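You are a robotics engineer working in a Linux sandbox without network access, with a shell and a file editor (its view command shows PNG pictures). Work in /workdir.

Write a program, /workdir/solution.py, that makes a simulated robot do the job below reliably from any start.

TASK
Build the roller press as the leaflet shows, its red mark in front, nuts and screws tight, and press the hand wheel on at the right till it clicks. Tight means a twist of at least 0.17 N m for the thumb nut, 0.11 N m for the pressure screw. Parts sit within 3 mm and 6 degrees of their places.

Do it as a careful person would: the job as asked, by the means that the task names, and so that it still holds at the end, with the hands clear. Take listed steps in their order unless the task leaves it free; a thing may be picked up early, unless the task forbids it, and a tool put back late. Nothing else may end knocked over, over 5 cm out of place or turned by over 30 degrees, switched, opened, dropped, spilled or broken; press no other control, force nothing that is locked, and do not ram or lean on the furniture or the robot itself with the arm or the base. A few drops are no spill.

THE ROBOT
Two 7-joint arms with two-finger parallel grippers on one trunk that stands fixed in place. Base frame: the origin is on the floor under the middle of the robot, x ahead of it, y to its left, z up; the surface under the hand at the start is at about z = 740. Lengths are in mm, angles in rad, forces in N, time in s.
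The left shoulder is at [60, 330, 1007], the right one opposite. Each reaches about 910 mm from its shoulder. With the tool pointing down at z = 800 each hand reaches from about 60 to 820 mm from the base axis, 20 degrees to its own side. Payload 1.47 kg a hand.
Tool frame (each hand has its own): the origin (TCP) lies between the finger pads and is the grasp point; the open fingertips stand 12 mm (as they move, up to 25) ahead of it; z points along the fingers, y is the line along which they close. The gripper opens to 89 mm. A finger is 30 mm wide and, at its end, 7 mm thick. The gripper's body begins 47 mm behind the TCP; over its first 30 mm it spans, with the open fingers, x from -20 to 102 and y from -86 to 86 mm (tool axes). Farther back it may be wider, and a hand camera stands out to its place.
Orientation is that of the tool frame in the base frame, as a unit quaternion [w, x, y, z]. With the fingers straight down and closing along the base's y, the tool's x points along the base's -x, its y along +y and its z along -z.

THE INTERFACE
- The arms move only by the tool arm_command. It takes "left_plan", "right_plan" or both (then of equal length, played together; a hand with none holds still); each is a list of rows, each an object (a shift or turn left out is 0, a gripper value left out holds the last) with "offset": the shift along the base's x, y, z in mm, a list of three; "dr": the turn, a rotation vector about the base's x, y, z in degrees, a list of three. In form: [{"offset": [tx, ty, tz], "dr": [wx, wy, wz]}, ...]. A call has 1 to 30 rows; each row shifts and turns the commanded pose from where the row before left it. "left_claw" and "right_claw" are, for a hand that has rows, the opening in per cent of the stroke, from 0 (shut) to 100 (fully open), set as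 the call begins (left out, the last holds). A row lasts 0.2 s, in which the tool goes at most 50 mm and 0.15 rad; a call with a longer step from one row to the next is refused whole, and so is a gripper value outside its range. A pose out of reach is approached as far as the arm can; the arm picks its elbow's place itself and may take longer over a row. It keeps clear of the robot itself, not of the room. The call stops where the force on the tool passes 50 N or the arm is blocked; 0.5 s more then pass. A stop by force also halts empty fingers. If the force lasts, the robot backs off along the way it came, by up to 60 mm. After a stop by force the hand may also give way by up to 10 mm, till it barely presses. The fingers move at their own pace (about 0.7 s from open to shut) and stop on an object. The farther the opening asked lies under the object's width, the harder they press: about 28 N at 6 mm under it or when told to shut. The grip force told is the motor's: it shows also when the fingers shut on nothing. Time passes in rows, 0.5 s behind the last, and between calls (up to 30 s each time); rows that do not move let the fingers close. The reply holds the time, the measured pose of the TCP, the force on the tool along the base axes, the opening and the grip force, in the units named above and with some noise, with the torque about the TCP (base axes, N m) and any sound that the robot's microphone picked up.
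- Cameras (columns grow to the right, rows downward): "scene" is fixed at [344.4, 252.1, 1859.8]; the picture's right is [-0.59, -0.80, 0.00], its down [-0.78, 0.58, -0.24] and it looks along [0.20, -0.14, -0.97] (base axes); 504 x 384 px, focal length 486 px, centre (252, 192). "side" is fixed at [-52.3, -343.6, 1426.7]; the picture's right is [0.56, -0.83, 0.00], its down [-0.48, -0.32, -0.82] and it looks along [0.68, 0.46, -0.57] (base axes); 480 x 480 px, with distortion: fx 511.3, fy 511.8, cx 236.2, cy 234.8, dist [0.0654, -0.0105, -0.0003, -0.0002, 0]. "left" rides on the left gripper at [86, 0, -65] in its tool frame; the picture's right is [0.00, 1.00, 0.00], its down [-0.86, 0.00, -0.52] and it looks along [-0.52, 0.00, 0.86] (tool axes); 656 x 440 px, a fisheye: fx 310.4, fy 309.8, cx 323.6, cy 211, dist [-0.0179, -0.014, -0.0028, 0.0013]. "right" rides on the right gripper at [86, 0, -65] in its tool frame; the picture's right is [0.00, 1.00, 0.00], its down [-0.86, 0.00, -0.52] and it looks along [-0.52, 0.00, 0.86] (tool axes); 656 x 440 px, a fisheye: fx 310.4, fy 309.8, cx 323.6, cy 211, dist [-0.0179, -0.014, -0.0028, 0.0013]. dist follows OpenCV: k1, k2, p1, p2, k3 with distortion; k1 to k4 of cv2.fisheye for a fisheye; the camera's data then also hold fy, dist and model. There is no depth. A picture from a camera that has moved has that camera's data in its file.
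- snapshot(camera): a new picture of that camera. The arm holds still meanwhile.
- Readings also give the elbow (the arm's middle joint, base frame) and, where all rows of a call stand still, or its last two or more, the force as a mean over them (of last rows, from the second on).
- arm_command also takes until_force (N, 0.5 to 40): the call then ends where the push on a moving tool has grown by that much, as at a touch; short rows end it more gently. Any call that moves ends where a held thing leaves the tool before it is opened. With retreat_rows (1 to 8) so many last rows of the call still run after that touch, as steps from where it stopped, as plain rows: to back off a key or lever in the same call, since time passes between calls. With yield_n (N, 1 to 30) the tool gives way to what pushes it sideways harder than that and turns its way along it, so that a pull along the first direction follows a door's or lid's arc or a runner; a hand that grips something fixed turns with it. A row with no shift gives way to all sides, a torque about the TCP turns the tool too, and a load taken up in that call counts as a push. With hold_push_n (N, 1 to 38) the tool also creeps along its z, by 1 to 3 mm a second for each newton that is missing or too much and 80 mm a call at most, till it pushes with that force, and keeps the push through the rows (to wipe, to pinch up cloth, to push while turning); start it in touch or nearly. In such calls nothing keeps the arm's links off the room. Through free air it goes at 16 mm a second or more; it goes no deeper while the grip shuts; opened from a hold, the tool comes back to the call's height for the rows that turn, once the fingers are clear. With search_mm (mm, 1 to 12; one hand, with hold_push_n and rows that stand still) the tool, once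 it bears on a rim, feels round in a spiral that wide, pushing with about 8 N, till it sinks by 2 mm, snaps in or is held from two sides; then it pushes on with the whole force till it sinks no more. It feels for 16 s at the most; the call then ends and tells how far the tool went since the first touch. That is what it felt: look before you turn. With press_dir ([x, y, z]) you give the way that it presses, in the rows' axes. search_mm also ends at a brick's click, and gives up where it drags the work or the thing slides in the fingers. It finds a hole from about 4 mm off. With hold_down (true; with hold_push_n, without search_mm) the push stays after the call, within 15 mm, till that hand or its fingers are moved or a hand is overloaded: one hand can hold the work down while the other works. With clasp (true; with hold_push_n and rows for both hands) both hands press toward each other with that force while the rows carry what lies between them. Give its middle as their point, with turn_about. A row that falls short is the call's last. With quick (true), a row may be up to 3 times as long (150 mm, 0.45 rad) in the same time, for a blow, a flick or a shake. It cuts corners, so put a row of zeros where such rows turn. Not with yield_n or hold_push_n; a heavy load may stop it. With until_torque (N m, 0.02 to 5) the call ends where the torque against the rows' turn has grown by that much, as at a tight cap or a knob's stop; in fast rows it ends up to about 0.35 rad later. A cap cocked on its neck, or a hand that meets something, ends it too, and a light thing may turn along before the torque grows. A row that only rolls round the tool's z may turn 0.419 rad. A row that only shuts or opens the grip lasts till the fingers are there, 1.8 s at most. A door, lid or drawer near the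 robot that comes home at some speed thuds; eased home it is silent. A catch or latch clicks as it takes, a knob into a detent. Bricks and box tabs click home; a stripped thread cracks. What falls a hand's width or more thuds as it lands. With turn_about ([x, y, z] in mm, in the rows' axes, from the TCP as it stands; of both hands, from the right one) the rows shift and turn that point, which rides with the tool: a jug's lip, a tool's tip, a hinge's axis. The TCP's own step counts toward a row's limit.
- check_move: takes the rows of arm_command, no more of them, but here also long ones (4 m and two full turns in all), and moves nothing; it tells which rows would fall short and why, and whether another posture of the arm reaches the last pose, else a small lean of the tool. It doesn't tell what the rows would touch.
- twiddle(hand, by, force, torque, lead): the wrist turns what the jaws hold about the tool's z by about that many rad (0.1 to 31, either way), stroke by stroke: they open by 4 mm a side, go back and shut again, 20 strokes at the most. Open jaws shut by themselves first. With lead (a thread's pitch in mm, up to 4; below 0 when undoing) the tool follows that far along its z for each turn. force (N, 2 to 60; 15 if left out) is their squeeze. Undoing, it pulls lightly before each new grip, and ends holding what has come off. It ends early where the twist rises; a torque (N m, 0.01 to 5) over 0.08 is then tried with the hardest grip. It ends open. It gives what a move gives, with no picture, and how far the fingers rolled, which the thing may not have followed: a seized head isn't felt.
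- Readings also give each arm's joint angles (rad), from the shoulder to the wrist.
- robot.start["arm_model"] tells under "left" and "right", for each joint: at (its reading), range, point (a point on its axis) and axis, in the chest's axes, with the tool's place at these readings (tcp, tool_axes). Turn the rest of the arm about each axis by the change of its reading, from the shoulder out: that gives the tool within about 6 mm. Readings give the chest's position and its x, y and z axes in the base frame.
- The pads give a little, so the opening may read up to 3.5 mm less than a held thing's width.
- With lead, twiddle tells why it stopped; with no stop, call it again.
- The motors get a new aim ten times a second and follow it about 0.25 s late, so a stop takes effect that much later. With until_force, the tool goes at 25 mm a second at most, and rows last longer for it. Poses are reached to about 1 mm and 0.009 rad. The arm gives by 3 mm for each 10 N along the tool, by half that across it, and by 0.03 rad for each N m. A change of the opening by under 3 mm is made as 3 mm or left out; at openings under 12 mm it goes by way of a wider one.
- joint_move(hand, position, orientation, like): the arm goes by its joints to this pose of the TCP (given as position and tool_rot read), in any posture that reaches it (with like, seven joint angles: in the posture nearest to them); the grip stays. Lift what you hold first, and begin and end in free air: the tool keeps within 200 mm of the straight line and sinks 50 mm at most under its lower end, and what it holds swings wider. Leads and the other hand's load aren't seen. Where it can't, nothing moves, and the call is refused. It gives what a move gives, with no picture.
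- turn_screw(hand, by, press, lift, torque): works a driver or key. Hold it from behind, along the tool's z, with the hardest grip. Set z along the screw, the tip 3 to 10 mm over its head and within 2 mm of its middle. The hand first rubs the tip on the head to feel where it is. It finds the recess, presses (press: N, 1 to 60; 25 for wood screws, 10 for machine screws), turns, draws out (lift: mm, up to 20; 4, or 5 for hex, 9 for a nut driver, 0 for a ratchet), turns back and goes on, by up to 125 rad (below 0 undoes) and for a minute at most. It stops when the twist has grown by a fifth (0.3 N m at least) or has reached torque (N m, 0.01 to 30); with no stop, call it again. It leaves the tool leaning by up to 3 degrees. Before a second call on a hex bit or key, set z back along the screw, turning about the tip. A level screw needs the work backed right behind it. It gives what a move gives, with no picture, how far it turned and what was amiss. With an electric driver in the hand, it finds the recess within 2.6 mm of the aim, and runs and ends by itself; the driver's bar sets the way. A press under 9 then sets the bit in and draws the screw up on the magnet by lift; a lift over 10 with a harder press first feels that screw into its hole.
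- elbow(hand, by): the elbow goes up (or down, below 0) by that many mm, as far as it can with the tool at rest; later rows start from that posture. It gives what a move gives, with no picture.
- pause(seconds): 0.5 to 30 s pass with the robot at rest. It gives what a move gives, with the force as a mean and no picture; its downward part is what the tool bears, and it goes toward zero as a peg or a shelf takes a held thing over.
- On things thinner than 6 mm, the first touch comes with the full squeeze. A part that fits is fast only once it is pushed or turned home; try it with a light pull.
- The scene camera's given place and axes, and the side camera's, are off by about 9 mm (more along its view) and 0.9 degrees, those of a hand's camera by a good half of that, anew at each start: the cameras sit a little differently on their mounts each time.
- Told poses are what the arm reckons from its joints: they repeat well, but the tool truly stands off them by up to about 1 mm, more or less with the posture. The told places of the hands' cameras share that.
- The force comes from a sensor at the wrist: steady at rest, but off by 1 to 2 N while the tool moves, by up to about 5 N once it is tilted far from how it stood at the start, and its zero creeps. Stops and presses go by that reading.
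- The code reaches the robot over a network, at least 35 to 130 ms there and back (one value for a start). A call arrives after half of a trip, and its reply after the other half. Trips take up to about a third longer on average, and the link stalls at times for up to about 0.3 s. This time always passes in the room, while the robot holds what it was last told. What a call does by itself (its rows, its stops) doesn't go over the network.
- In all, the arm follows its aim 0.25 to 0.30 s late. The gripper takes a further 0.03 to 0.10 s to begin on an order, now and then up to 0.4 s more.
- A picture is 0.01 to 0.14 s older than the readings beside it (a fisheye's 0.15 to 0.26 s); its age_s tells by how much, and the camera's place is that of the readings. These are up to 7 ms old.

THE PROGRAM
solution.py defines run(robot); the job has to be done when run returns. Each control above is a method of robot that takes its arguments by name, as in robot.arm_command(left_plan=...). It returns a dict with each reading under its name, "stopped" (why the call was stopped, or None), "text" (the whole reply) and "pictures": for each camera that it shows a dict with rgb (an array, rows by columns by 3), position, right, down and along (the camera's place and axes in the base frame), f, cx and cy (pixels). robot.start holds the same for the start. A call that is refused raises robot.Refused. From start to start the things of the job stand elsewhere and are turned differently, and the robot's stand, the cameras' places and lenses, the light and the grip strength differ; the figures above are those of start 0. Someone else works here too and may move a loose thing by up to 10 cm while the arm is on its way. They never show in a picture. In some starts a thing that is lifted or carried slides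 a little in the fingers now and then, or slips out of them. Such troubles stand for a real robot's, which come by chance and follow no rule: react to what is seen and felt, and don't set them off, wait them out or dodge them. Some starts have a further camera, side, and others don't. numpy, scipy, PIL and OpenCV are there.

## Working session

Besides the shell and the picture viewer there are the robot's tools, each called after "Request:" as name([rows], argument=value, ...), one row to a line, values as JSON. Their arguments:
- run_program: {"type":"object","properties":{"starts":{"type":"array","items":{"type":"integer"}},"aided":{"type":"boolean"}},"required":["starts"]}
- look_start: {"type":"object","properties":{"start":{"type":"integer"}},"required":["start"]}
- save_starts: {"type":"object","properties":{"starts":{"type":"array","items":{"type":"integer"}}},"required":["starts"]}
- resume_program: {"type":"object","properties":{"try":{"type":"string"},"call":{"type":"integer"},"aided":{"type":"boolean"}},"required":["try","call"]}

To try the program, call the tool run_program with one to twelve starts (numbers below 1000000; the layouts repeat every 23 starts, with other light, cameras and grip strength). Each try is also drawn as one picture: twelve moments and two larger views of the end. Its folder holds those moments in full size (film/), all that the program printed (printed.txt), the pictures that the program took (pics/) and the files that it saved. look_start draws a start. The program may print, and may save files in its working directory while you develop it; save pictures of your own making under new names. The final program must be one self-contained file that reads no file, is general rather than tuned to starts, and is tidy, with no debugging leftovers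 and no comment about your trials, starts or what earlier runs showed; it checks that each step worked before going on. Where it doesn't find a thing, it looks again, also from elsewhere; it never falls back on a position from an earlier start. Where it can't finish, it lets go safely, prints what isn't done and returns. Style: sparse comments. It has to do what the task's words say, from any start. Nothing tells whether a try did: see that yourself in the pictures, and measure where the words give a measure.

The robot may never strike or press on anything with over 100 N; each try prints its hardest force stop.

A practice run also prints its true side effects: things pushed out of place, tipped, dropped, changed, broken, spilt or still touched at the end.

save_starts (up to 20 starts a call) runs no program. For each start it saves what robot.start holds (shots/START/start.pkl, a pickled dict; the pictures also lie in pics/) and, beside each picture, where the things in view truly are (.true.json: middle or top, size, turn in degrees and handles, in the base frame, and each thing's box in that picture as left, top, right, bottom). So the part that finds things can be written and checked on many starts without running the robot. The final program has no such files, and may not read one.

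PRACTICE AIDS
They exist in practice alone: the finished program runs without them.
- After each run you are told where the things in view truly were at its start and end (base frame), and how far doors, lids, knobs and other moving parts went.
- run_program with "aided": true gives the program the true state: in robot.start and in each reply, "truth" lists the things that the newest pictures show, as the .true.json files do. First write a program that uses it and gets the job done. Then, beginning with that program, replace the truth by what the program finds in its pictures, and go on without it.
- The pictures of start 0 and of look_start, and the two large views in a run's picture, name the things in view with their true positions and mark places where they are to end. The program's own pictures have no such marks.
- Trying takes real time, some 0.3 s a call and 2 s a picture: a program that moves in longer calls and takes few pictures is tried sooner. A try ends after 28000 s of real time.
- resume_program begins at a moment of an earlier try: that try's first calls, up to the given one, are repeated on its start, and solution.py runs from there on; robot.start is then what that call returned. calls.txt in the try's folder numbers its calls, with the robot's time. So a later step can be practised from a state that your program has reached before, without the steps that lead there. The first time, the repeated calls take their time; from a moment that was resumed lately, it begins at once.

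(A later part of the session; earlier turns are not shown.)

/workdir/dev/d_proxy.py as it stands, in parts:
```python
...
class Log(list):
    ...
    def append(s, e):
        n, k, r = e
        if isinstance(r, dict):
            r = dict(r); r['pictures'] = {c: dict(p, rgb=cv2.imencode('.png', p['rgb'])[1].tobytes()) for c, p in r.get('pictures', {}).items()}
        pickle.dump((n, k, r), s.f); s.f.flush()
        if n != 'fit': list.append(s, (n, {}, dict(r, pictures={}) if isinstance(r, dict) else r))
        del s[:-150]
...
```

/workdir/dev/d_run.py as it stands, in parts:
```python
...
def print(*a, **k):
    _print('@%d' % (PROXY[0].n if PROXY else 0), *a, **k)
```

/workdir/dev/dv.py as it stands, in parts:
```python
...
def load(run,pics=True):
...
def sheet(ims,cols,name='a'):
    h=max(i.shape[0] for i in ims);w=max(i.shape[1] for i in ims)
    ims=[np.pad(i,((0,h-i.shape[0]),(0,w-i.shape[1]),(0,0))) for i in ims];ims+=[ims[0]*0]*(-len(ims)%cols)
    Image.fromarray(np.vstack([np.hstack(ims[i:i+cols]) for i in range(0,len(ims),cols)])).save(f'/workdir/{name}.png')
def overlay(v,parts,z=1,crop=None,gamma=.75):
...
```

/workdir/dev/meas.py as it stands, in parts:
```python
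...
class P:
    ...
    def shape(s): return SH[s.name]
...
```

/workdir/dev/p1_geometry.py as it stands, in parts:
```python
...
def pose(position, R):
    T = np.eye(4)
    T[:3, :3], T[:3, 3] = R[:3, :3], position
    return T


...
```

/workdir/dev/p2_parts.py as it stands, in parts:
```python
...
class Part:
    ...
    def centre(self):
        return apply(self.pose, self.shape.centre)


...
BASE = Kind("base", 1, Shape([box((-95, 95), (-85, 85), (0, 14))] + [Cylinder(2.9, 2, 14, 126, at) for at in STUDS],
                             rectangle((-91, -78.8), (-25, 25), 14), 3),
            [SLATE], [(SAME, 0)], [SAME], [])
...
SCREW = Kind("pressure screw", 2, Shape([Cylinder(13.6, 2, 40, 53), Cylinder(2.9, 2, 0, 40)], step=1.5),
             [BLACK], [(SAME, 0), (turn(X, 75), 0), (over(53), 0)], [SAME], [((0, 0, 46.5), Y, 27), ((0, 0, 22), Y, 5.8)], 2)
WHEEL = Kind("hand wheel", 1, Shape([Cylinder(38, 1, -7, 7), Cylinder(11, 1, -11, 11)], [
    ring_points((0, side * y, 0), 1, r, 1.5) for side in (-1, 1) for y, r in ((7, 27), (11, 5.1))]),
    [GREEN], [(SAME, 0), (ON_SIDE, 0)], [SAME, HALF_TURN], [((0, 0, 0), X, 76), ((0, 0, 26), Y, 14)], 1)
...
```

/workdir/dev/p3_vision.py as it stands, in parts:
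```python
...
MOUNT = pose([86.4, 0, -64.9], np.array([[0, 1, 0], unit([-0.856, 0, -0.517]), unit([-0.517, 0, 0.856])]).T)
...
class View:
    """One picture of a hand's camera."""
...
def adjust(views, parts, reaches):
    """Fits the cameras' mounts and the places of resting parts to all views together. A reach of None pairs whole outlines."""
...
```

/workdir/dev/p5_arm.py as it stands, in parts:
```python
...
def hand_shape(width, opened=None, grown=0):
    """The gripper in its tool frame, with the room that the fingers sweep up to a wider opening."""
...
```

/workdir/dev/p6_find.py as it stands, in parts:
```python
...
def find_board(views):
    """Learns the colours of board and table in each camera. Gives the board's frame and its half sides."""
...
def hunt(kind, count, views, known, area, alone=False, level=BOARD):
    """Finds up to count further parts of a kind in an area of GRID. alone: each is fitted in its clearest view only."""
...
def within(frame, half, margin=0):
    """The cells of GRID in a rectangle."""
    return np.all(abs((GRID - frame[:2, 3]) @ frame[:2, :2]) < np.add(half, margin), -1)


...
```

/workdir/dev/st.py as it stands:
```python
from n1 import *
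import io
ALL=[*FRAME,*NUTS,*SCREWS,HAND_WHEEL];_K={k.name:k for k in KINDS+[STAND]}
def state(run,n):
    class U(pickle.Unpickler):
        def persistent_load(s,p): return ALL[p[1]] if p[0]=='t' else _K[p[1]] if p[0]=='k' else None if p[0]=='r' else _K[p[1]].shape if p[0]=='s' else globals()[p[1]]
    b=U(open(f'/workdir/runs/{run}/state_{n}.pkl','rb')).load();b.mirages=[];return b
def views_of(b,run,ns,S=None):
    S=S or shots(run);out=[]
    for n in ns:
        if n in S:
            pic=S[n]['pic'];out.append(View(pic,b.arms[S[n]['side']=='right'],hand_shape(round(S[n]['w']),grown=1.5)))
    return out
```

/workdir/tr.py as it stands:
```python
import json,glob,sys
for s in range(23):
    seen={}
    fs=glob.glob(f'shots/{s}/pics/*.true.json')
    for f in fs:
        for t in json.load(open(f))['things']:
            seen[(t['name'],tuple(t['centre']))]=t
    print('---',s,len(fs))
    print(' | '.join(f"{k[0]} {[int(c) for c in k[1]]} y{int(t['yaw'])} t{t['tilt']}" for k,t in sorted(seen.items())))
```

Request:
run_program(starts=[1013,1014,1015,1016,1017,1018,1019,1020,1021,1022])

```text
start 1013: the program ran to its end; ended at 2391 s after 820 calls; force stops 0; side effects: none; picture: runs/041_start1013/film.png
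truly, at the start (base frame, mm): press base middle [609.0, 187.0, 809.0], turned -91.0 degrees; bed roller middle [669.0, -19.0, 762.0], turned 180.0 degrees; drive roller middle [734.0, -33.0, 762.0], turned 180.0 degrees; side cheek middle [665.0, 321.0, 792.0], turned -91.0 degrees; thin runner middle [610.0, -18.0, 754.0], turned 180.0 degrees; brass bearing middle [500.0, 368.0, 758.0], turned -146.0 degrees; brass bearing middle [499.0, 464.0, 758.0], turned -91.0 degrees; red bridge middle [601.0, -153.0, 757.0], turned -91.0 degrees; side cheek middle [665.0, 383.0, 792.0], turned -91.0 degrees; thin runner middle [560.0, -18.0, 754.0], turned 180.0 degrees; brass bearing middle [581.0, 460.0, 758.0], turned 76.0 degrees; brass bearing middle [500.0, 532.0, 758.0], turned -91.0 degrees; red bridge middle [600.0, -208.0, 757.0], turned -91.0 degrees; sliding bed middle [739.0, 561.0, 763.0], turned 161.0 degrees; thumb nut middle [493.0, 63.0, 753.0], turned -91.0 degrees; thumb nut middle [492.0, 10.0, 753.0], turned -91.0 degrees
truly, at the end (base frame, mm): press base middle [609.0, 187.0, 809.0], turned -91.0 degrees; bed roller middle [609.0, 186.0, 787.0], turned 179.0 degrees; drive roller middle [609.0, 175.0, 825.0], turned 178.0 degrees; side cheek middle [608.0, 124.0, 806.0], turned -91.0 degrees; thin runner middle [679.0, 184.0, 795.0], turned -1.0 degrees; brass bearing middle [607.0, 124.0, 782.0], turned -91.0 degrees; brass bearing middle [608.0, 125.0, 830.0], turned -92.0 degrees; red bridge middle [610.0, 249.0, 857.0], turned -91.0 degrees; side cheek middle [610.0, 249.0, 806.0], turned -91.0 degrees; thin runner middle [539.0, 188.0, 795.0], turned 179.0 degrees; brass bearing middle [610.0, 250.0, 782.0], turned 89.0 degrees; brass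 bearing middle [611.0, 250.0, 830.0], turned 89.0 degrees; red bridge middle [608.0, 124.0, 857.0], turned -90.0 degrees; sliding bed middle [608.0, 187.0, 814.0], turned -91.0 degrees; thumb nut middle [581.0, 250.0, 869.0], turned 4.0 degrees; thumb nut middle [579.0, 124.0, 869.0], turned -148.0 degrees
Looking again, as the runner slipped out of the fingers.
Looking again, as the thumb nut is not where it was.
A thumb nut bears a twist of 0.21 N m.
A thumb nut bears a twist of 0.22 N m.
A thumb nut bears a twist of 0.23 N m.
A thumb nut bears a twist of 0.25 N m.
The press is built: nuts and screws were turned till they held, and the wheel clicked.

start 1014: the program ran to its end; ended at 2366 s after 831 calls; force stops 0; side effects: none; picture: runs/041_start1014/film.png
truly, at the start (base frame, mm): press base middle [606.0, 139.0, 809.0], turned -90.0 degrees; bed roller middle [669.0, -66.0, 762.0], turned -180.0 degrees; drive roller middle [734.0, -79.0, 762.0], turned -180.0 degrees; side cheek middle [661.0, 274.0, 792.0], turned -90.0 degrees; thin runner middle [610.0, -66.0, 754.0], turned -180.0 degrees; brass bearing middle [498.0, 264.0, 758.0], turned 8.0 degrees; brass bearing middle [494.0, 414.0, 758.0], turned -90.0 degrees; red bridge middle [602.0, -201.0, 757.0], turned -90.0 degrees; side cheek middle [661.0, 336.0, 792.0], turned -90.0 degrees; thin runner middle [560.0, -66.0, 754.0], turned -180.0 degrees; brass bearing middle [539.0, 567.0, 758.0], turned -9.0 degrees; brass bearing middle [493.0, 482.0, 758.0], turned -90.0 degrees; red bridge middle [602.0, -256.0, 757.0], turned -90.0 degrees; sliding bed middle [736.0, 423.0, 763.0], turned -89.0 degrees; thumb nut middle [492.0, 13.0, 753.0], turned -90.0 degrees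; thumb nut middle [492.0, -40.0, 753.0], turned -90.0 degrees
truly, at the end (base frame, mm): press base middle [608.0, 139.0, 809.0], turned -90.0 degrees; bed roller middle [608.0, 138.0, 787.0], turned -180.0 degrees; drive roller middle [608.0, 126.0, 825.0], turned 179.0 degrees; side cheek middle [607.0, 76.0, 806.0], turned -90.0 degrees; thin runner middle [677.0, 139.0, 795.0], turned 0.0 degrees; brass bearing middle [608.0, 75.0, 782.0], turned -90.0 degrees; brass bearing middle [608.0, 202.0, 830.0], turned -90.0 degrees; red bridge middle [609.0, 201.0, 857.0], turned -90.0 degrees; side cheek middle [608.0, 201.0, 806.0], turned -90.0 degrees; thin runner middle [538.0, 138.0, 795.0], turned 0.0 degrees; brass bearing middle [608.0, 200.0, 782.0], turned 90.0 degrees; brass bearing middle [607.0, 76.0, 830.0], turned 90.0 degrees; red bridge middle [608.0, 76.0, 857.0], turned 91.0 degrees; sliding bed middle [607.0, 139.0, 814.0], turned 90.0 degrees; thumb nut middle [637.0, 202.0, 869.0], turned 14.0 degrees; thumb nut middle [578.0, 76.0, 869.0], turned -100.0 degrees
Looking again, as the thumb nut slipped out of the fingers.
A thumb nut bears a twist of 0.23 N m.
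A thumb nut bears a twist of 0.20 N m.
A thumb nut bears a twist of 0.24 N m.
A thumb nut bears a twist of 0.26 N m.
The press is built: nuts and screws were turned till they held, and the wheel clicked.

start 1015: the program ran to its end; ended at 2410 s after 787 calls; force stops 0; side effects: none; picture: runs/041_start1015/film.png
truly, at the start (base frame, mm): press base middle [605.0, 80.0, 809.0], turned -90.0 degrees; bed roller middle [667.0, -125.0, 762.0], turned -180.0 degrees; drive roller middle [732.0, -138.0, 762.0], turned -180.0 degrees; side cheek middle [660.0, 215.0, 792.0], turned -90.0 degrees; thin runner middle [608.0, -125.0, 754.0], turned -180.0 degrees; brass bearing middle [524.0, 250.0, 758.0], turned 151.0 degrees; brass bearing middle [493.0, 356.0, 758.0], turned -90.0 degrees; red bridge middle [600.0, -260.0, 757.0], turned -90.0 degrees; side cheek middle [660.0, 277.0, 792.0], turned -90.0 degrees; thin runner middle [558.0, -125.0, 754.0], turned -180.0 degrees; brass bearing middle [567.0, 453.0, 758.0], turned 158.0 degrees; brass bearing middle [493.0, 424.0, 758.0], turned -90.0 degrees; red bridge middle [600.0, -315.0, 757.0], turned -90.0 degrees; sliding bed middle [707.0, 450.0, 763.0], turned 129.0 degrees; thumb nut middle [490.0, -45.0, 753.0], turned -90.0 degrees; thumb nut middle [490.0, -98.0, 753.0], turned -90.0 degrees
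truly, at the end (base frame, mm): press base middle [605.0, 80.0, 809.0], turned -90.0 degrees; bed roller middle [605.0, 80.0, 787.0], turned 0.0 degrees; drive roller middle [605.0, 69.0, 825.0], turned -1.0 degrees; side cheek middle [604.0, 18.0, 806.0], turned -90.0 degrees; thin runner middle [535.0, 80.0, 795.0], turned -1.0 degrees; brass bearing middle [605.0, 18.0, 782.0], turned 90.0 degrees; brass bearing middle [604.0, 18.0, 830.0], turned -90.0 degrees; red bridge middle [604.0, 18.0, 857.0], turned 90.0 degrees; side cheek middle [606.0, 143.0, 806.0], turned -91.0 degrees; thin runner middle [675.0, 80.0, 795.0], turned 179.0 degrees; brass bearing middle [606.0, 143.0, 782.0], turned -90.0 degrees; brass bearing middle [606.0, 144.0, 830.0], turned -91.0 degrees; red bridge middle [606.0, 143.0, 857.0], turned -90.0 degrees; sliding bed middle [605.0, 81.0, 814.0], turned -91.0 degrees; thumb nut middle [576.0, 17.0, 869.0], turned -110.0 degrees; thumb nut middle [634.0, 17.0, 869.0], turned -141.0 degrees
A thumb nut bears a twist of 0.18 N m.
A thumb nut bears a twist of 0.21 N m.
A thumb nut bears a twist of 0.18 N m.
A thumb nut bears a twist of 0.21 N m.
The press is built: nuts and screws were turned till they held, and the wheel clicked.

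start 1016: the program ran to its end; ended at 2402 s after 833 calls; force stops 0; side effects: none; picture: runs/041_start1016/film.png
truly, at the start (base frame, mm): press base middle [605.0, 130.0, 809.0], turned -90.0 degrees; bed roller middle [667.0, -75.0, 762.0], turned -180.0 degrees; drive roller middle [732.0, -88.0, 762.0], turned -180.0 degrees; side cheek middle [660.0, 265.0, 792.0], turned -90.0 degrees; thin runner middle [608.0, -75.0, 754.0], turned -180.0 degrees; brass bearing middle [559.0, 507.0, 758.0], turned -76.0 degrees; brass bearing middle [493.0, 406.0, 758.0], turned -90.0 degrees; red bridge middle [600.0, -210.0, 757.0], turned -90.0 degrees; side cheek middle [660.0, 327.0, 792.0], turned -90.0 degrees; thin runner middle [558.0, -75.0, 754.0], turned -180.0 degrees; brass bearing middle [454.0, 559.0, 758.0], turned -98.0 degrees; brass bearing middle [493.0, 474.0, 758.0], turned -90.0 degrees; red bridge middle [600.0, -265.0, 757.0], turned -90.0 degrees; sliding bed middle [698.0, 505.0, 763.0], turned 128.0 degrees; thumb nut middle [490.0, 5.0, 753.0], turned -90.0 degrees; thumb nut middle [490.0, -48.0, 753.0], turned -90.0 degrees
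truly, at the end (base frame, mm): press base middle [605.0, 130.0, 809.0], turned -90.0 degrees; bed roller middle [606.0, 129.0, 787.0], turned 180.0 degrees; drive roller middle [605.0, 117.0, 825.0], turned -1.0 degrees; side cheek middle [606.0, 193.0, 806.0], turned -90.0 degrees; thin runner middle [676.0, 130.0, 795.0], turned 180.0 degrees; brass bearing middle [606.0, 193.0, 782.0], turned -90.0 degrees; brass bearing middle [606.0, 193.0, 830.0], turned -90.0 degrees; red bridge middle [606.0, 193.0, 857.0], turned -90.0 degrees; side cheek middle [605.0, 68.0, 806.0], turned -90.0 degrees; thin runner middle [536.0, 130.0, 795.0], turned 0.0 degrees; brass bearing middle [606.0, 67.0, 782.0], turned 90.0 degrees; brass bearing middle [605.0, 68.0, 830.0], turned -90.0 degrees; red bridge middle [606.0, 68.0, 857.0], turned 90.0 degrees; sliding bed middle [606.0, 130.0, 814.0], turned -90.0 degrees; thumb nut middle [635.0, 193.0, 869.0], turned -78.0 degrees; thumb nut middle [634.0, 67.0, 869.0], turned 15.0 degrees
Looking again, as the thumb nut is not where it was.
A thumb nut bears a twist of 0.20 N m.
A thumb nut bears a twist of 0.16 N m.
A thumb nut bears a twist of 0.22 N m.
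A thumb nut bears a twist of 0.22 N m.
In doubt: the fingers slip on a thumb nut below the twist asked for.

start 1017: the program ran to its end; ended at 2661 s after 962 calls; force stops 0; side effects: none; picture: runs/041_start1017/film.png
truly, at the start (base frame, mm): press base middle [601.0, 38.0, 809.0], turned 83.0 degrees; bed roller middle [697.0, -165.0, 762.0], turned -180.0 degrees; drive roller middle [762.0, -179.0, 762.0], turned 180.0 degrees; side cheek middle [690.0, 175.0, 792.0], turned -90.0 degrees; thin runner middle [638.0, -165.0, 754.0], turned -180.0 degrees; brass bearing middle [565.0, 201.0, 758.0], turned -159.0 degrees; brass bearing middle [523.0, 316.0, 758.0], turned -90.0 degrees; red bridge middle [630.0, -300.0, 757.0], turned -90.0 degrees; side cheek middle [690.0, 237.0, 792.0], turned -90.0 degrees; thin runner middle [588.0, -165.0, 754.0], turned -180.0 degrees; brass bearing middle [517.0, 443.0, 758.0], turned 7.0 degrees; brass bearing middle [523.0, 384.0, 758.0], turned -90.0 degrees; red bridge middle [630.0, -355.0, 757.0], turned -90.0 degrees; sliding bed middle [738.0, 401.0, 764.0], turned 93.0 degrees; thumb nut middle [520.0, -85.0, 753.0], turned -90.0 degrees; thumb nut middle [520.0, -138.0, 753.0], turned -90.0 degrees
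truly, at the end (base frame, mm): press base middle [645.0, 34.0, 809.0], turned -91.0 degrees; bed roller middle [645.0, 33.0, 787.0], turned 0.0 degrees; drive roller middle [645.0, 20.0, 825.0], turned 179.0 degrees; side cheek middle [646.0, 96.0, 806.0], turned -90.0 degrees; thin runner middle [715.0, 33.0, 795.0], turned 0.0 degrees; brass bearing middle [645.0, -29.0, 782.0], turned -90.0 degrees; brass bearing middle [645.0, -29.0, 830.0], turned -90.0 degrees; red bridge middle [644.0, -29.0, 857.0], turned 90.0 degrees; side cheek middle [645.0, -29.0, 806.0], turned -90.0 degrees; thin runner middle [575.0, 34.0, 795.0], turned 0.0 degrees; brass bearing middle [646.0, 96.0, 782.0], turned 89.0 degrees; brass bearing middle [646.0, 97.0, 830.0], turned -90.0 degrees; red bridge middle [646.0, 98.0, 857.0], turned -90.0 degrees; sliding bed middle [645.0, 34.0, 814.0], turned 90.0 degrees; thumb nut middle [675.0, 97.0, 869.0], turned 72.0 degrees; thumb nut middle [617.0, 97.0, 869.0], turned 107.0 degrees
A thumb nut bears a twist of 0.20 N m.
A thumb nut bears a twist of 0.20 N m.
A thumb nut bears a twist of 0.20 N m.
A thumb nut bears a twist of 0.27 N m.
The press is built: nuts and screws were turned till they held, and the wheel clicked.

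start 1018: the program ran to its end; ended at 2840 s after 941 calls; force stops 0; side effects: none; picture: runs/041_start1018/film.png
truly, at the start (base frame, mm): press base middle [605.0, 130.0, 809.0], turned -90.0 degrees; bed roller middle [667.0, -75.0, 762.0], turned -180.0 degrees; drive roller middle [732.0, -88.0, 762.0], turned -180.0 degrees; side cheek middle [660.0, 265.0, 792.0], turned -90.0 degrees; thin runner middle [608.0, -75.0, 754.0], turned -180.0 degrees; brass bearing middle [785.0, 286.0, 756.0], turned -115.0 degrees; brass bearing middle [493.0, 406.0, 758.0], turned -90.0 degrees; red bridge middle [600.0, -210.0, 757.0], turned -90.0 degrees; side cheek middle [660.0, 327.0, 792.0], turned -90.0 degrees; thin runner middle [558.0, -75.0, 754.0], turned -180.0 degrees; brass bearing middle [465.0, 556.0, 758.0], turned -143.0 degrees; brass bearing middle [493.0, 474.0, 758.0], turned -90.0 degrees; red bridge middle [600.0, -265.0, 757.0], turned -90.0 degrees; sliding bed middle [632.0, 515.0, 762.0], turned 131.0 degrees; thumb nut middle [490.0, 5.0, 753.0], turned -90.0 degrees; thumb nut middle [490.0, -48.0, 753.0], turned -90.0 degrees
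truly, at the end (base frame, mm): press base middle [606.0, 130.0, 809.0], turned -90.0 degrees; bed roller middle [606.0, 130.0, 787.0], turned 180.0 degrees; drive roller middle [606.0, 118.0, 825.0], turned 179.0 degrees; side cheek middle [606.0, 193.0, 806.0], turned -91.0 degrees; thin runner middle [676.0, 129.0, 795.0], turned 180.0 degrees; brass bearing middle [605.0, 68.0, 782.0], turned 90.0 degrees; brass bearing middle [606.0, 193.0, 830.0], turned -91.0 degrees; red bridge middle [607.0, 193.0, 857.0], turned -90.0 degrees; side cheek middle [606.0, 68.0, 806.0], turned -90.0 degrees; thin runner middle [536.0, 132.0, 795.0], turned 180.0 degrees; brass bearing middle [606.0, 193.0, 782.0], turned -90.0 degrees; brass bearing middle [605.0, 68.0, 830.0], turned 90.0 degrees; red bridge middle [605.0, 68.0, 857.0], turned 90.0 degrees; sliding bed middle [606.0, 130.0, 814.0], turned -91.0 degrees; thumb nut middle [635.0, 193.0, 869.0], turned 165.0 degrees; thumb nut middle [634.0, 67.0, 869.0], turned 73.0 degrees
Looking again, as the cheek slipped out of the fingers.
Looking again, as the bearing slipped out of the fingers.
Looking again, as the runner slipped out of the fingers.
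Looking again, as the runner slipped out of the fingers.
Looking again, as the runner slipped out of the fingers.
Looking again, as the thumb nut slipped out of the fingers.
Looking again, as the thumb nut is not where it was.
A thumb nut bears a twist of 0.36 N m.
A thumb nut bears a twist of 0.21 N m.
A thumb nut bears a twist of 0.27 N m.
A thumb nut bears a twist of 0.25 N m.
Looking again, as the hand wheel slipped out of the fingers.
Looking again, as the hand wheel slipped out of the fingers.
The press is built: nuts and screws were turned till they held, and the wheel clicked.

start 1019: the program ran to its end; ended at 2305 s after 759 calls; force stops 0; side effects: none; picture: runs/041_start1019/film.png
truly, at the start (base frame, mm): press base middle [609.0, 128.0, 809.0], turned -91.0 degrees; bed roller middle [666.0, -79.0, 762.0], turned 179.0 degrees; drive roller middle [731.0, -94.0, 762.0], turned 179.0 degrees; side cheek middle [667.0, 261.0, 792.0], turned -91.0 degrees; thin runner middle [607.0, -77.0, 754.0], turned 179.0 degrees; brass bearing middle [547.0, 270.0, 758.0], turned 20.0 degrees; brass bearing middle [504.0, 406.0, 758.0], turned -91.0 degrees; red bridge middle [595.0, -212.0, 757.0], turned -91.0 degrees; side cheek middle [669.0, 323.0, 792.0], turned -91.0 degrees; thin runner middle [557.0, -76.0, 754.0], turned 179.0 degrees; brass bearing middle [577.0, 416.0, 758.0], turned 8.0 degrees; brass bearing middle [506.0, 474.0, 758.0], turned -91.0 degrees; red bridge middle [594.0, -267.0, 757.0], turned -91.0 degrees; sliding bed middle [746.0, 449.0, 763.0], turned 87.0 degrees; thumb nut middle [507.0, 21.0, 753.0], turned 180.0 degrees; thumb nut middle [490.0, -47.0, 753.0], turned -91.0 degrees
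truly, at the end (base frame, mm): press base middle [610.0, 127.0, 809.0], turned -92.0 degrees; bed roller middle [610.0, 127.0, 787.0], turned 179.0 degrees; drive roller middle [609.0, 115.0, 825.0], turned 177.0 degrees; side cheek middle [612.0, 190.0, 806.0], turned -91.0 degrees; thin runner middle [540.0, 128.0, 795.0], turned -2.0 degrees; brass bearing middle [612.0, 190.0, 782.0], turned -91.0 degrees; brass bearing middle [612.0, 190.0, 830.0], turned -91.0 degrees; red bridge middle [612.0, 190.0, 857.0], turned -91.0 degrees; side cheek middle [608.0, 65.0, 806.0], turned -91.0 degrees; thin runner middle [680.0, 126.0, 795.0], turned 178.0 degrees; brass bearing middle [608.0, 65.0, 782.0], turned -91.0 degrees; brass bearing middle [607.0, 65.0, 830.0], turned 89.0 degrees; red bridge middle [607.0, 65.0, 857.0], turned 89.0 degrees; sliding bed middle [610.0, 128.0, 814.0], turned -92.0 degrees; thumb nut middle [579.0, 65.0, 869.0], turned 133.0 degrees; thumb nut middle [637.0, 63.0, 869.0], turned -139.0 degrees
A thumb nut bears a twist of 0.28 N m.
A thumb nut bears a twist of 0.23 N m.
A thumb nut bears a twist of 0.22 N m.
A thumb nut bears a twist of 0.22 N m.
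The press is built: nuts and screws were turned till they held, and the wheel clicked.

start 1020: the program ran to its end; ended at 2409 s after 836 calls; force stops 0; side effects: none; picture: runs/041_start1020/film.png
truly, at the start (base frame, mm): press base middle [605.0, 230.0, 809.0], turned -90.0 degrees; bed roller middle [667.0, 25.0, 762.0], turned -180.0 degrees; drive roller middle [732.0, 12.0, 762.0], turned -180.0 degrees; side cheek middle [660.0, 365.0, 792.0], turned -90.0 degrees; thin runner middle [608.0, 25.0, 754.0], turned -180.0 degrees; brass bearing middle [552.0, 613.0, 758.0], turned 110.0 degrees; brass bearing middle [493.0, 506.0, 758.0], turned -90.0 degrees; red bridge middle [600.0, -110.0, 757.0], turned -90.0 degrees; side cheek middle [660.0, 427.0, 792.0], turned -90.0 degrees; thin runner middle [558.0, 25.0, 754.0], turned -180.0 degrees; brass bearing middle [506.0, 355.0, 758.0], turned 26.0 degrees; brass bearing middle [493.0, 574.0, 758.0], turned -90.0 degrees; red bridge middle [600.0, -165.0, 757.0], turned -90.0 degrees; sliding bed middle [689.0, 565.0, 765.0], turned -36.0 degrees; thumb nut middle [490.0, 105.0, 753.0], turned -90.0 degrees; thumb nut middle [490.0, 52.0, 753.0], turned -90.0 degrees
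truly, at the end (base frame, mm): press base middle [607.0, 231.0, 809.0], turned -90.0 degrees; bed roller middle [608.0, 231.0, 787.0], turned 180.0 degrees; drive roller middle [607.0, 218.0, 825.0], turned 180.0 degrees; side cheek middle [607.0, 295.0, 806.0], turned -90.0 degrees; thin runner middle [537.0, 232.0, 795.0], turned -180.0 degrees; brass bearing middle [607.0, 294.0, 782.0], turned 90.0 degrees; brass bearing middle [607.0, 169.0, 830.0], turned -90.0 degrees; red bridge middle [607.0, 294.0, 857.0], turned 90.0 degrees; side cheek middle [607.0, 169.0, 806.0], turned -90.0 degrees; thin runner middle [678.0, 231.0, 795.0], turned 180.0 degrees; brass bearing middle [607.0, 168.0, 782.0], turned -90.0 degrees; brass bearing middle [607.0, 295.0, 830.0], turned -90.0 degrees; red bridge middle [607.0, 169.0, 857.0], turned -90.0 degrees; sliding bed middle [608.0, 232.0, 814.0], turned 90.0 degrees; thumb nut middle [577.0, 168.0, 869.0], turned -140.0 degrees; thumb nut middle [578.0, 294.0, 869.0], turned -173.0 degrees
Looking again, as the cheek slipped out of the fingers.
Looking again, as the bearing is not where it was.
A thumb nut bears a twist of 0.20 N m.
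A thumb nut bears a twist of 0.20 N m.
A thumb nut bears a twist of 0.19 N m.
A thumb nut bears a twist of 0.21 N m.
Looking again, as the pressure screw slipped out of the fingers.
Looking again, as no way was found to take the pressure screw.
Looking again, as no way was found to take the pressure screw.
Looking again, as no way was found to take the pressure screw.
Looking again, as no way was found to take the pressure screw.
Looking again, as no way was found to take the pressure screw.
Looking again, as no way was found to take the pressure screw.
Looking again, as no way was found to take the pressure screw.
Giving up, as no way was found to take the pressure screw. Not done: fit a pressure screw, screw a pressure screw down, tighten a pressure screw, fit a hand wheel, press the hand wheel on, check the press.

start 1021: the program ran to its end; ended at 2945 s after 1181 calls; force stops 0; side effects: none; picture: runs/041_start1021/film.png
truly, at the start (base frame, mm): press base middle [517.0, 94.0, 808.0], turned 2.0 degrees; bed roller middle [693.0, -120.0, 762.0], turned -179.0 degrees; drive roller middle [758.0, -133.0, 762.0], turned -179.0 degrees; side cheek middle [679.0, 219.0, 792.0], turned -89.0 degrees; thin runner middle [634.0, -122.0, 754.0], turned -179.0 degrees; brass bearing middle [488.0, 223.0, 758.0], turned -169.0 degrees; brass bearing middle [509.0, 357.0, 758.0], turned -89.0 degrees; red bridge middle [629.0, -257.0, 757.0], turned -89.0 degrees; side cheek middle [677.0, 281.0, 792.0], turned -89.0 degrees; thin runner middle [584.0, -123.0, 754.0], turned -179.0 degrees; brass bearing middle [525.0, 506.0, 758.0], turned -105.0 degrees; brass bearing middle [507.0, 425.0, 758.0], turned -89.0 degrees; red bridge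 middle [630.0, -312.0, 757.0], turned -89.0 degrees; sliding bed middle [728.0, 469.0, 762.0], turned -6.0 degrees; thumb nut middle [513.0, -31.0, 753.0], turned -12.0 degrees; thumb nut middle [515.0, -97.0, 753.0], turned -89.0 degrees
truly, at the end (base frame, mm): press base middle [635.0, 90.0, 809.0], turned -87.0 degrees; bed roller middle [634.0, 89.0, 787.0], turned 3.0 degrees; drive roller middle [635.0, 78.0, 825.0], turned -179.0 degrees; side cheek middle [632.0, 152.0, 806.0], turned -88.0 degrees; thin runner middle [565.0, 86.0, 795.0], turned -178.0 degrees; brass bearing middle [637.0, 27.0, 782.0], turned 93.0 degrees; brass bearing middle [637.0, 28.0, 830.0], turned -87.0 degrees; red bridge middle [638.0, 28.0, 857.0], turned 93.0 degrees; side cheek middle [637.0, 27.0, 806.0], turned -87.0 degrees; thin runner middle [705.0, 92.0, 795.0], turned -178.0 degrees; brass bearing middle [632.0, 152.0, 782.0], turned -87.0 degrees; brass bearing middle [633.0, 153.0, 830.0], turned -88.0 degrees; red bridge middle [632.0, 153.0, 857.0], turned -88.0 degrees; sliding bed middle [635.0, 90.0, 814.0], turned -88.0 degrees; thumb nut middle [603.0, 152.0, 869.0], turned -119.0 degrees; thumb nut middle [661.0, 154.0, 869.0], turned 11.0 degrees
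Looking again, as the thumb nut slipped out of the fingers.
Looking again, as the thumb nut slipped out of the fingers.
Looking again, as a thumb nut lies the other way round.
A thumb nut bears a twist of 0.17 N m.
A thumb nut bears a twist of 0.22 N m.
A thumb nut bears a twist of 0.26 N m.
A thumb nut bears a twist of 0.23 N m.
The press is built: nuts and screws were turned till they held, and the wheel clicked.

start 1022: the program ran to its end; ended at 2309 s after 730 calls; force stops 0; side effects: none; picture: runs/041_start1022/film.png
truly, at the start (base frame, mm): press base middle [623.0, 137.0, 809.0], turned -91.0 degrees; bed roller middle [682.0, -69.0, 762.0], turned 179.0 degrees; drive roller middle [747.0, -83.0, 762.0], turned 179.0 degrees; side cheek middle [679.0, 271.0, 792.0], turned -91.0 degrees; thin runner middle [623.0, -68.0, 754.0], turned 179.0 degrees; brass bearing middle [477.0, 541.0, 758.0], turned 98.0 degrees; brass bearing middle [514.0, 414.0, 758.0], turned -91.0 degrees; red bridge middle [613.0, -203.0, 757.0], turned -91.0 degrees; side cheek middle [680.0, 333.0, 792.0], turned -91.0 degrees; thin runner middle [573.0, -67.0, 754.0], turned 179.0 degrees; brass bearing middle [471.0, 342.0, 758.0], turned 92.0 degrees; brass bearing middle [515.0, 482.0, 758.0], turned -91.0 degrees; red bridge middle [612.0, -258.0, 757.0], turned -91.0 degrees; sliding bed middle [740.0, 460.0, 765.0], turned -85.0 degrees; thumb nut middle [506.0, 13.0, 753.0], turned -91.0 degrees; thumb nut middle [505.0, -40.0, 753.0], turned -91.0 degrees
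truly, at the end (base frame, mm): press base middle [625.0, 137.0, 809.0], turned -91.0 degrees; bed roller middle [626.0, 136.0, 787.0], turned 180.0 degrees; drive roller middle [625.0, 124.0, 825.0], turned 178.0 degrees; side cheek middle [626.0, 199.0, 806.0], turned -91.0 degrees; thin runner middle [696.0, 136.0, 795.0], turned 179.0 degrees; brass bearing middle [626.0, 199.0, 782.0], turned 90.0 degrees; brass bearing middle [627.0, 200.0, 830.0], turned -91.0 degrees; red bridge middle [624.0, 74.0, 857.0], turned 90.0 degrees; side cheek middle [625.0, 74.0, 806.0], turned -90.0 degrees; thin runner middle [555.0, 137.0, 795.0], turned 179.0 degrees; brass bearing middle [625.0, 73.0, 782.0], turned -90.0 degrees; brass bearing middle [624.0, 74.0, 830.0], turned -91.0 degrees; red bridge middle [626.0, 199.0, 857.0], turned -91.0 degrees; sliding bed middle [624.0, 136.0, 814.0], turned 89.0 degrees; thumb nut middle [597.0, 200.0, 869.0], turned 35.0 degrees; thumb nut middle [653.0, 73.0, 869.0], turned 103.0 degrees
A thumb nut bears a twist of 0.23 N m.
A thumb nut bears a twist of 0.24 N m.
A thumb nut bears a twist of 0.29 N m.
A thumb nut bears a twist of 0.24 N m.
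The press is built: nuts and screws were turned till they held, and the wheel clicked.
```

```bash
cd /workdir/runs/041_start1020; ls | head; ls pics | tail -12; tail -5 calls.txt | cut -c1-200; grep -n "left the\|slip\|lost" calls.txt | head
```

```text
calls.txt
film
film.png
pics
printed.txt
solution.py
876_right.json
876_right.png
878_right.json
878_right.png
880_right.json
880_right.png
886_right.json
886_right.png
888_right.json
888_right.png
890_right.json
890_right.png
832 2400.4 s arm_command
833 2401.8 s arm_command
834 2403.3 s arm_command
835 2407.0 s arm_command
836 2408.9 s arm_command
```

View /workdir/runs/041_start1020/film.png

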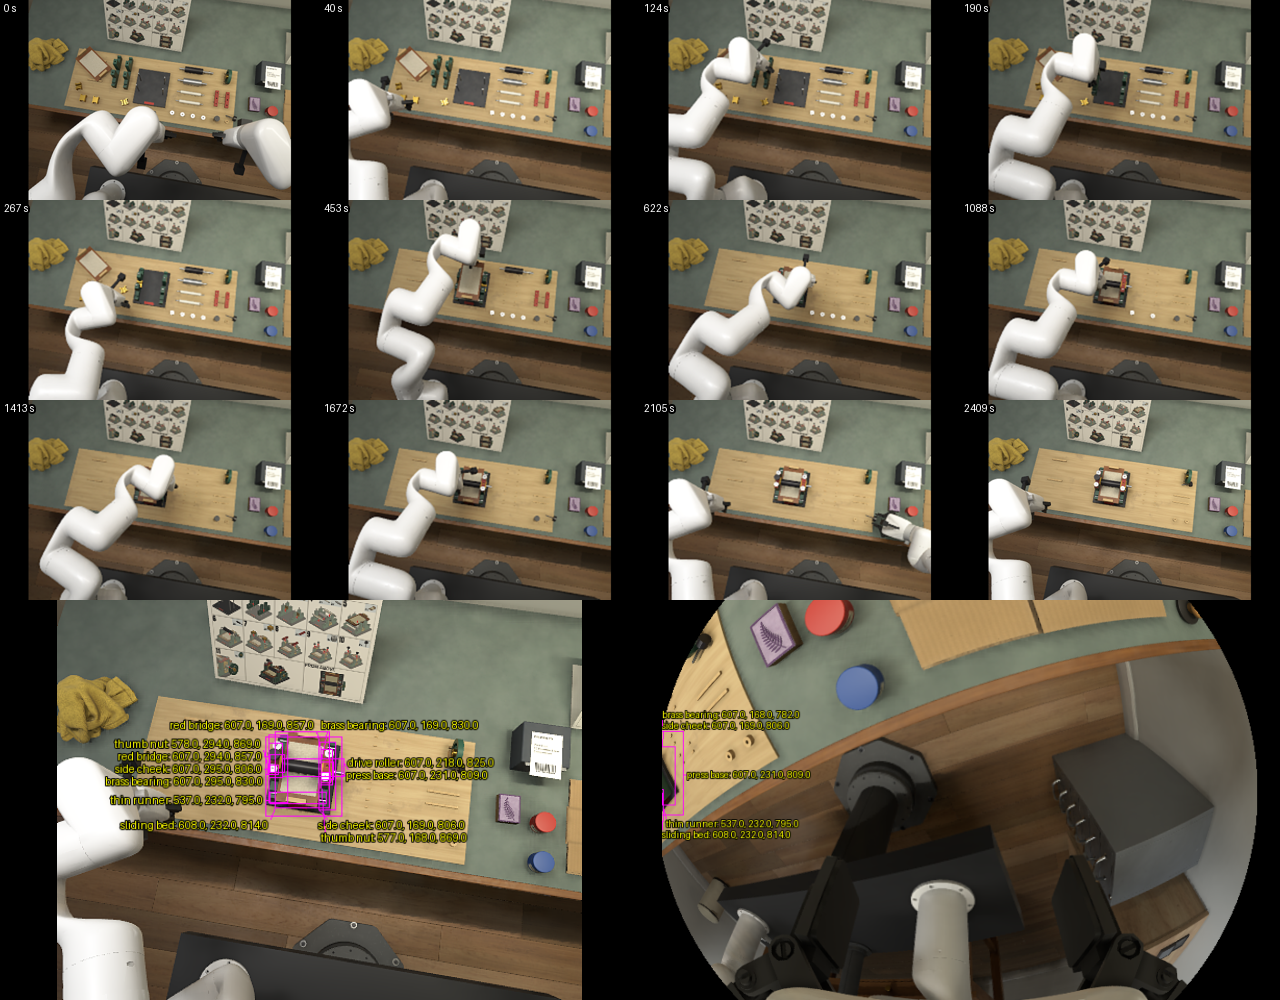

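```bash
cd /workdir/runs/041_start1020; ls pics/*.png | tail -34 | xargs -n1 basename | tr '\n' ' '; cat pics/890_right.json | head -c 700; echo; sed -n '690,760p' calls.txt | awk '{printf "%s:%s:%s ", $1,$2,substr($4,1,4)}'; cd /workdir/dev; python - <<'E'
from dv import *
fs=sorted(glob.glob('/workdir/runs/041_start1020/pics/*.png'))[-27:-18]
ims=[]
for f in fs:
    im=np.array(Image.open(f).convert('RGB'));im=(255*(im/255)**.7).astype('u1');cv2.putText(im,os.path.basename(f),(4,20),0,.7,(0,255,255),2);ims.append(im)
sheet(ims,3)
E
```

```text
522_left.png 534_left.png 536_left.png 608_left.png 680_left.png 753_left.png 783_left.png 789_left.png 791_left.png 802_left.png 805_left.png 816_left.png 819_right.png 830_right.png 832_right.png 834_right.png 839_right.png 841_right.png 843_right.png 848_right.png 850_right.png 852_right.png 858_right.png 860_right.png 862_right.png 867_right.png 869_right.png 871_right.png 876_right.png 878_right.png 880_right.png 886_right.png 888_right.png 890_right.png {"position": [569.2, -129.8, 1007.5], "right": [-0.8643, -0.503, 0.0003], "down": [-0.4689, 0.8059, 0.3615], "along": [-0.182, 0.3123, -0.9324], "f": 310.4, "cx": 323.6, "cy": 211.0, "fy": 309.8, "dist": [-0.0179, -0.014, -0.0028, 0.0013], "model": "fisheye", "age_s": 0.178}
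690:1836.5:arm_ 691:1837.6:arm_ 692:1838.6:arm_ 693:1839.7:arm_ 694:1840.8:arm_ 695:1841.8:arm_ 696:1843.5:arm_ 697:1846.0:arm_ 698:1846.1:snap 699:1847.7:arm_ 700:1848.7:arm_ 701:1850.4:arm_ 702:1851.3:arm_ 703:1852.3:arm_ 704:1853.4:arm_ 705:1858.1:arm_ 706:1859.3:arm_ 707:1860.4:arm_ 708:1862.9:arm_ 709:1863.9:arm_ 710:1865.0:arm_ 711:1869.7:arm_ 712:1870.9:arm_ 713:1872.0:arm_ 714:1874.5:arm_ 715:1875.6:arm_ 716:1876.6:arm_ 717:1877.7:arm_ 718:1878.8:arm_ 719:1879.8:arm_ 720:1880.9:arm_ 721:1882.0:arm_ 722:1883.0:arm_ 723:1884.7:arm_ 724:1886.3:arm_ 725:1889.4:arm_ 726:1893.7:arm_ 727:1893.8:snap 728:1894.7:arm_ 729:1896.3:arm_ 730:1898.0:arm_ 731:1899.4:arm_ 732:1905.2:arm_ 733:1905.3:snap 734:1907.0:arm_ 735:1907.1:snap 736:1908.5:arm_ 737:1909.4:arm_ 738:1910.2:arm_ 739:1911.3:arm_ 740:1914.0:arm_ 741:1914.8:arm_ 742:1916.2:arm_ 743:1917.1:arm_ 744:1918.4:arm_ 745:1919.8:arm_ 746:1919.9:snap 747:1921.5:arm_ 748:1927.6:arm_ 749:1927.7:snap 750:1929.2:arm_ 751:1930.1:arm_ 752:1931.0:arm_ 753:1931.8:arm_ 754:1933.5:arm_ 755:1997.8:twid 756:2059.6:twid 757:2085.5:twid 758:2087.2:arm_ 759:2087.3:snap 760:2094.9:arm_ 
```

View /workdir/a.png

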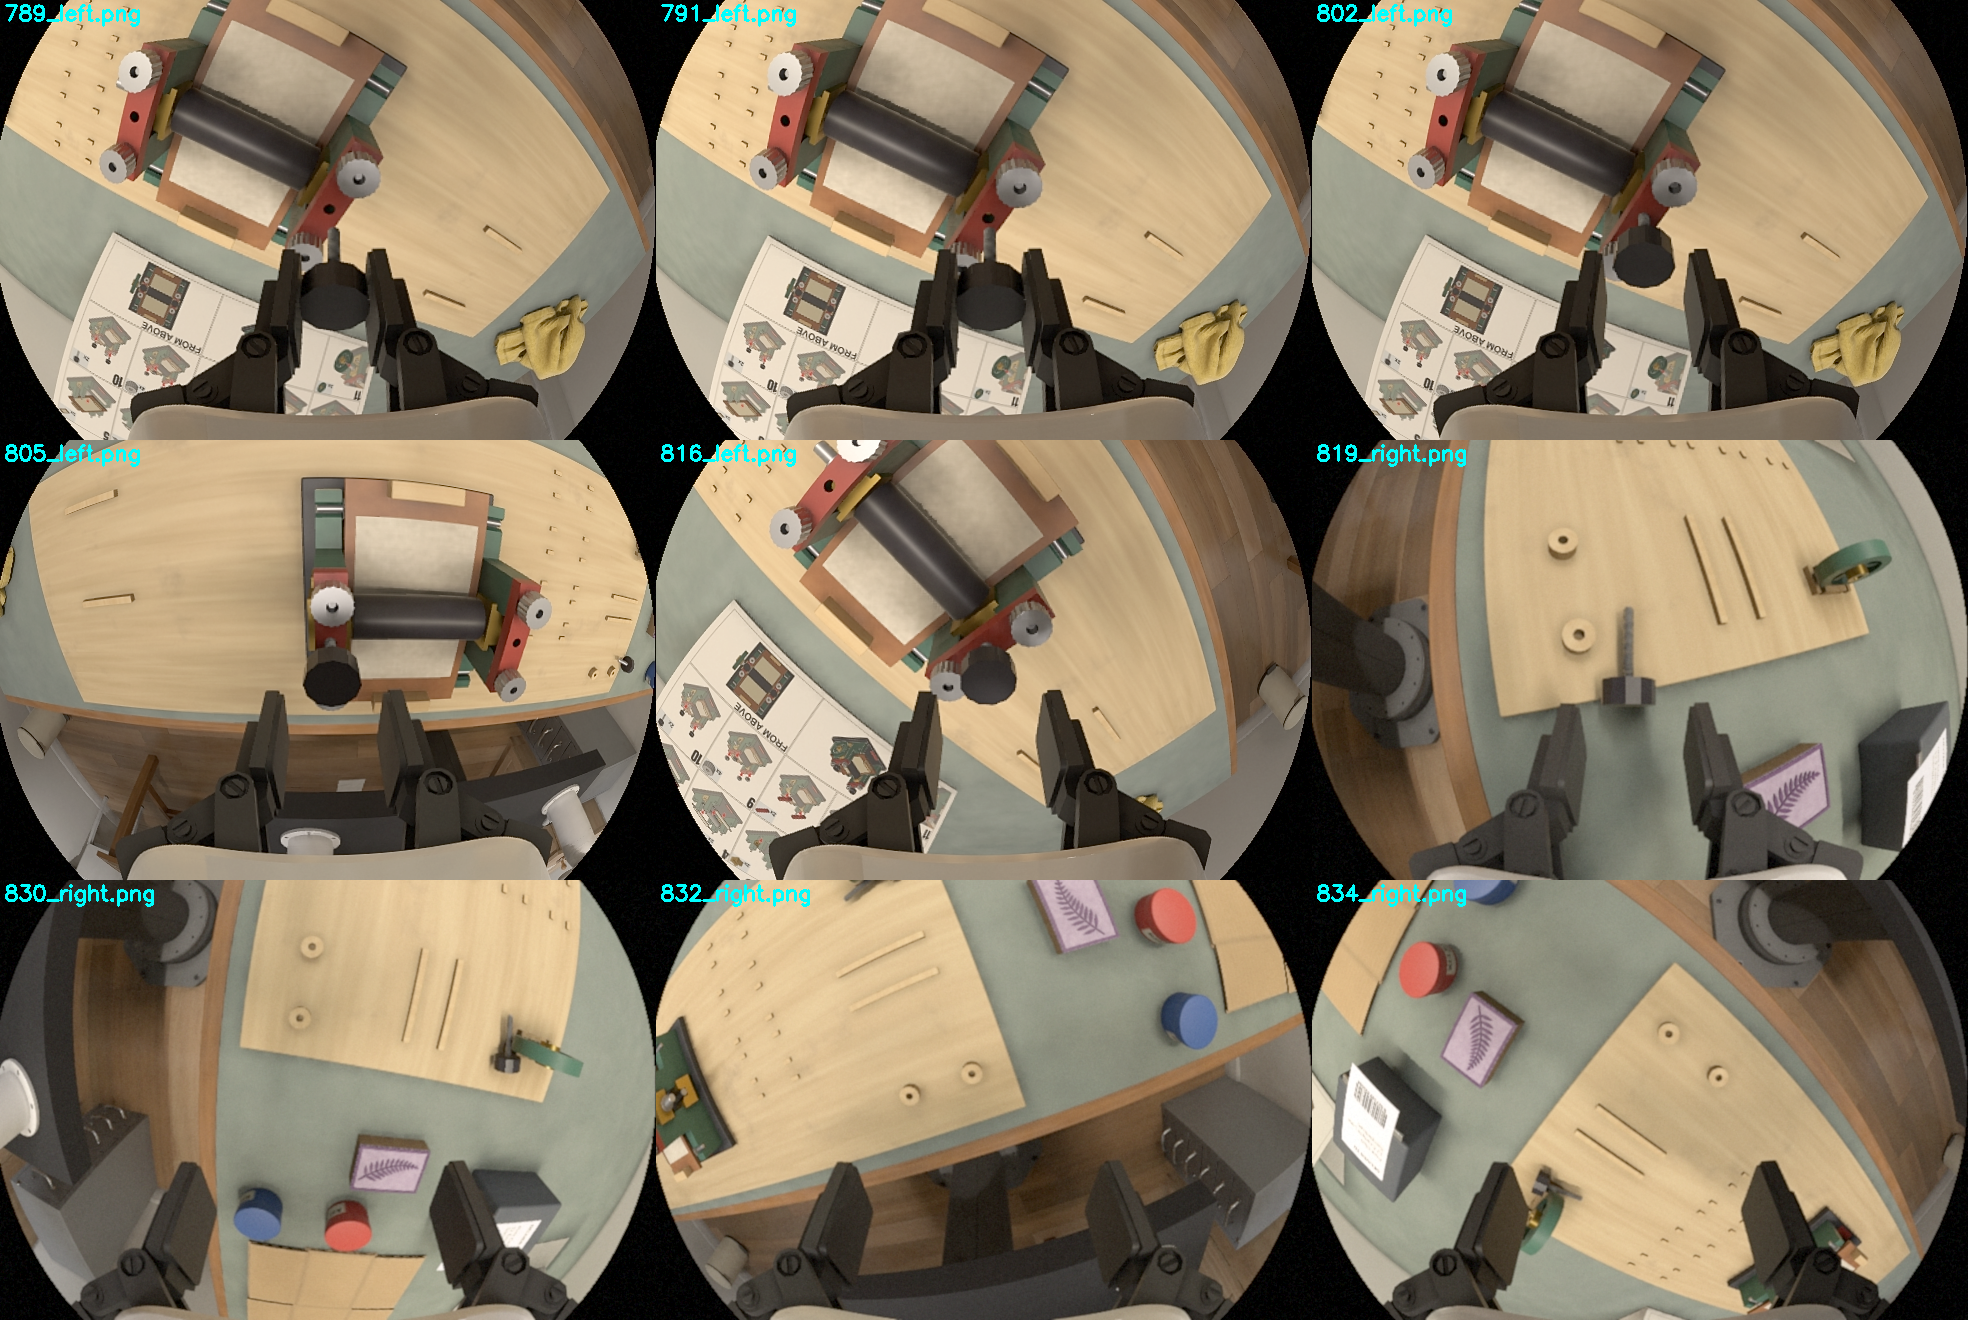

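```bash
cd /workdir/dev; export OMP_NUM_THREADS=1; python tr.py 039_start8 | grep "^==" | tr '\n' ' ' | cut -c1-1200; echo; cat >> st.py <<'E'
def pic_view(b,run,name,w=89):
    d=json.load(open(f'/workdir/runs/{run}/pics/{name}.json'));d['rgb']=np.array(Image.open(f'/workdir/runs/{run}/pics/{name}.png').convert('RGB'))
    return View(d,b.arms['right' in name],hand_shape(w,grown=1.5))
E
cat > q7.py <<'E'
from st import *
L=sorted(int(f.split('_')[-1][:-4]) for f in glob.glob('../runs/039_start8/state_*.pkl'))
n=[n for n in L if (lambda b:hasattr(b,'done') and b.done==30)(state('039_start8',n))][0];print(n)
b=state('039_start8',n)
for a in b.arms: a.mount=MOUNT
V=[pic_view(b,'041_start1020',f'{i}_right') for i in (839,841,843)]
b.parts=[p for p in b.parts if p.seat is not None or p.kind is BASE]
find_board(V+[pic_view(b,'041_start1020',f'{i}_right') for i in (830,832,834)])
area=within(b.board,b.half,30)
for k in (WHEEL,SCREW): b.parts+=hunt(k,1,V,b.parts,area)
P=b.parts[-2:];adjust(V,P,(6,4,3,2))
for p in P: print(p.kind.name,p.centre,p.pose[:3,:3].round(2).tolist(),p.quality,p.level)
print(b.board[:2,3],b.half,[(f.centre.round().tolist(),(f.shape.hi-f.shape.lo).round().tolist()) for f in b.fixed[3:]])
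sheet([overlay(v,P,3,(P[1].centre,560,460)) for v in V],3)
pickle.dump([(p.kind.name,p.pose) for p in P],open('c1020.pkl','wb'))
E
python q7.py
```

```text
== 0 find the parts @ 0 == 1 square the base @ 24 == 2 fit a cheek @ 24 == 3 fit a cheek @ 47 == 4 fit a bearing @ 66 == 5 fit a bearing @ 84 == 6 fit a runner @ 122 == 7 fit a runner @ 148 == 8 fit a bed roller @ 171 == 9 fit a sliding bed @ 211 == 10 centre the sliding bed @ 247 == 11 fit a drive roller @ 248 == 12 fit a bearing @ 288 == 13 fit a bearing @ 305 == 14 fit a bridge @ 323 == 15 fit a bridge @ 345 == 16 fit a thumb nut @ 368 == 17 screw a thumb nut down @ 391 == 18 fit a thumb nut @ 404 == 19 screw a thumb nut down @ 426 == 20 fit a thumb nut @ 436 == 21 screw a thumb nut down @ 459 == 22 fit a thumb nut @ 473 == 23 screw a thumb nut down @ 495 == 24 tighten a thumb nut @ 508 == 25 tighten a thumb nut @ 536 == 26 tighten a thumb nut @ 566 == 27 tighten a thumb nut @ 596 == 28 fit a pressure screw @ 626 == 29 screw a pressure screw down @ 647 == 30 fit a pressure screw @ 658 == 31 screw a pressure screw down @ 682 == 32 tighten a pressure screw @ 693 == 33 tighten a pressure screw @ 703 == 34 fit a hand wheel @ 713 == 35 press the hand wheel on @ 738 == 36 check the press @ 771 == end @ 778 

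658
hand wheel [ 716.78 -153.22  784.02] [[1.0, 0.0, -0.0], [-0.0, 1.0, 0.0], [0.0, -0.0, 1.0]] 0.5377843966200339 True
pressure screw [ 686.16 -158.99  755.64] [[1.0, -0.03, 0.09], [0.1, 0.26, -0.96], [-0.0, 0.97, 0.26]] 0.4617541 True
[609.5  233.92] [170.06 442.86] [([478.0, -388.0, 788.0], [44.0, 52.0, 96.0]), ([574.0, -388.0, 788.0], [60.0, 52.0, 96.0]), ([598.0, -308.0, 788.0], [84.0, 68.0, 96.0]), ([690.0, 804.0, 788.0], [181.0, 156.0, 96.0]), ([489.0, -175.0, 751.0], [18.0, 18.0, 10.0]), ([489.0, -115.0, 751.0], [18.0, 18.0, 10.0])]
```

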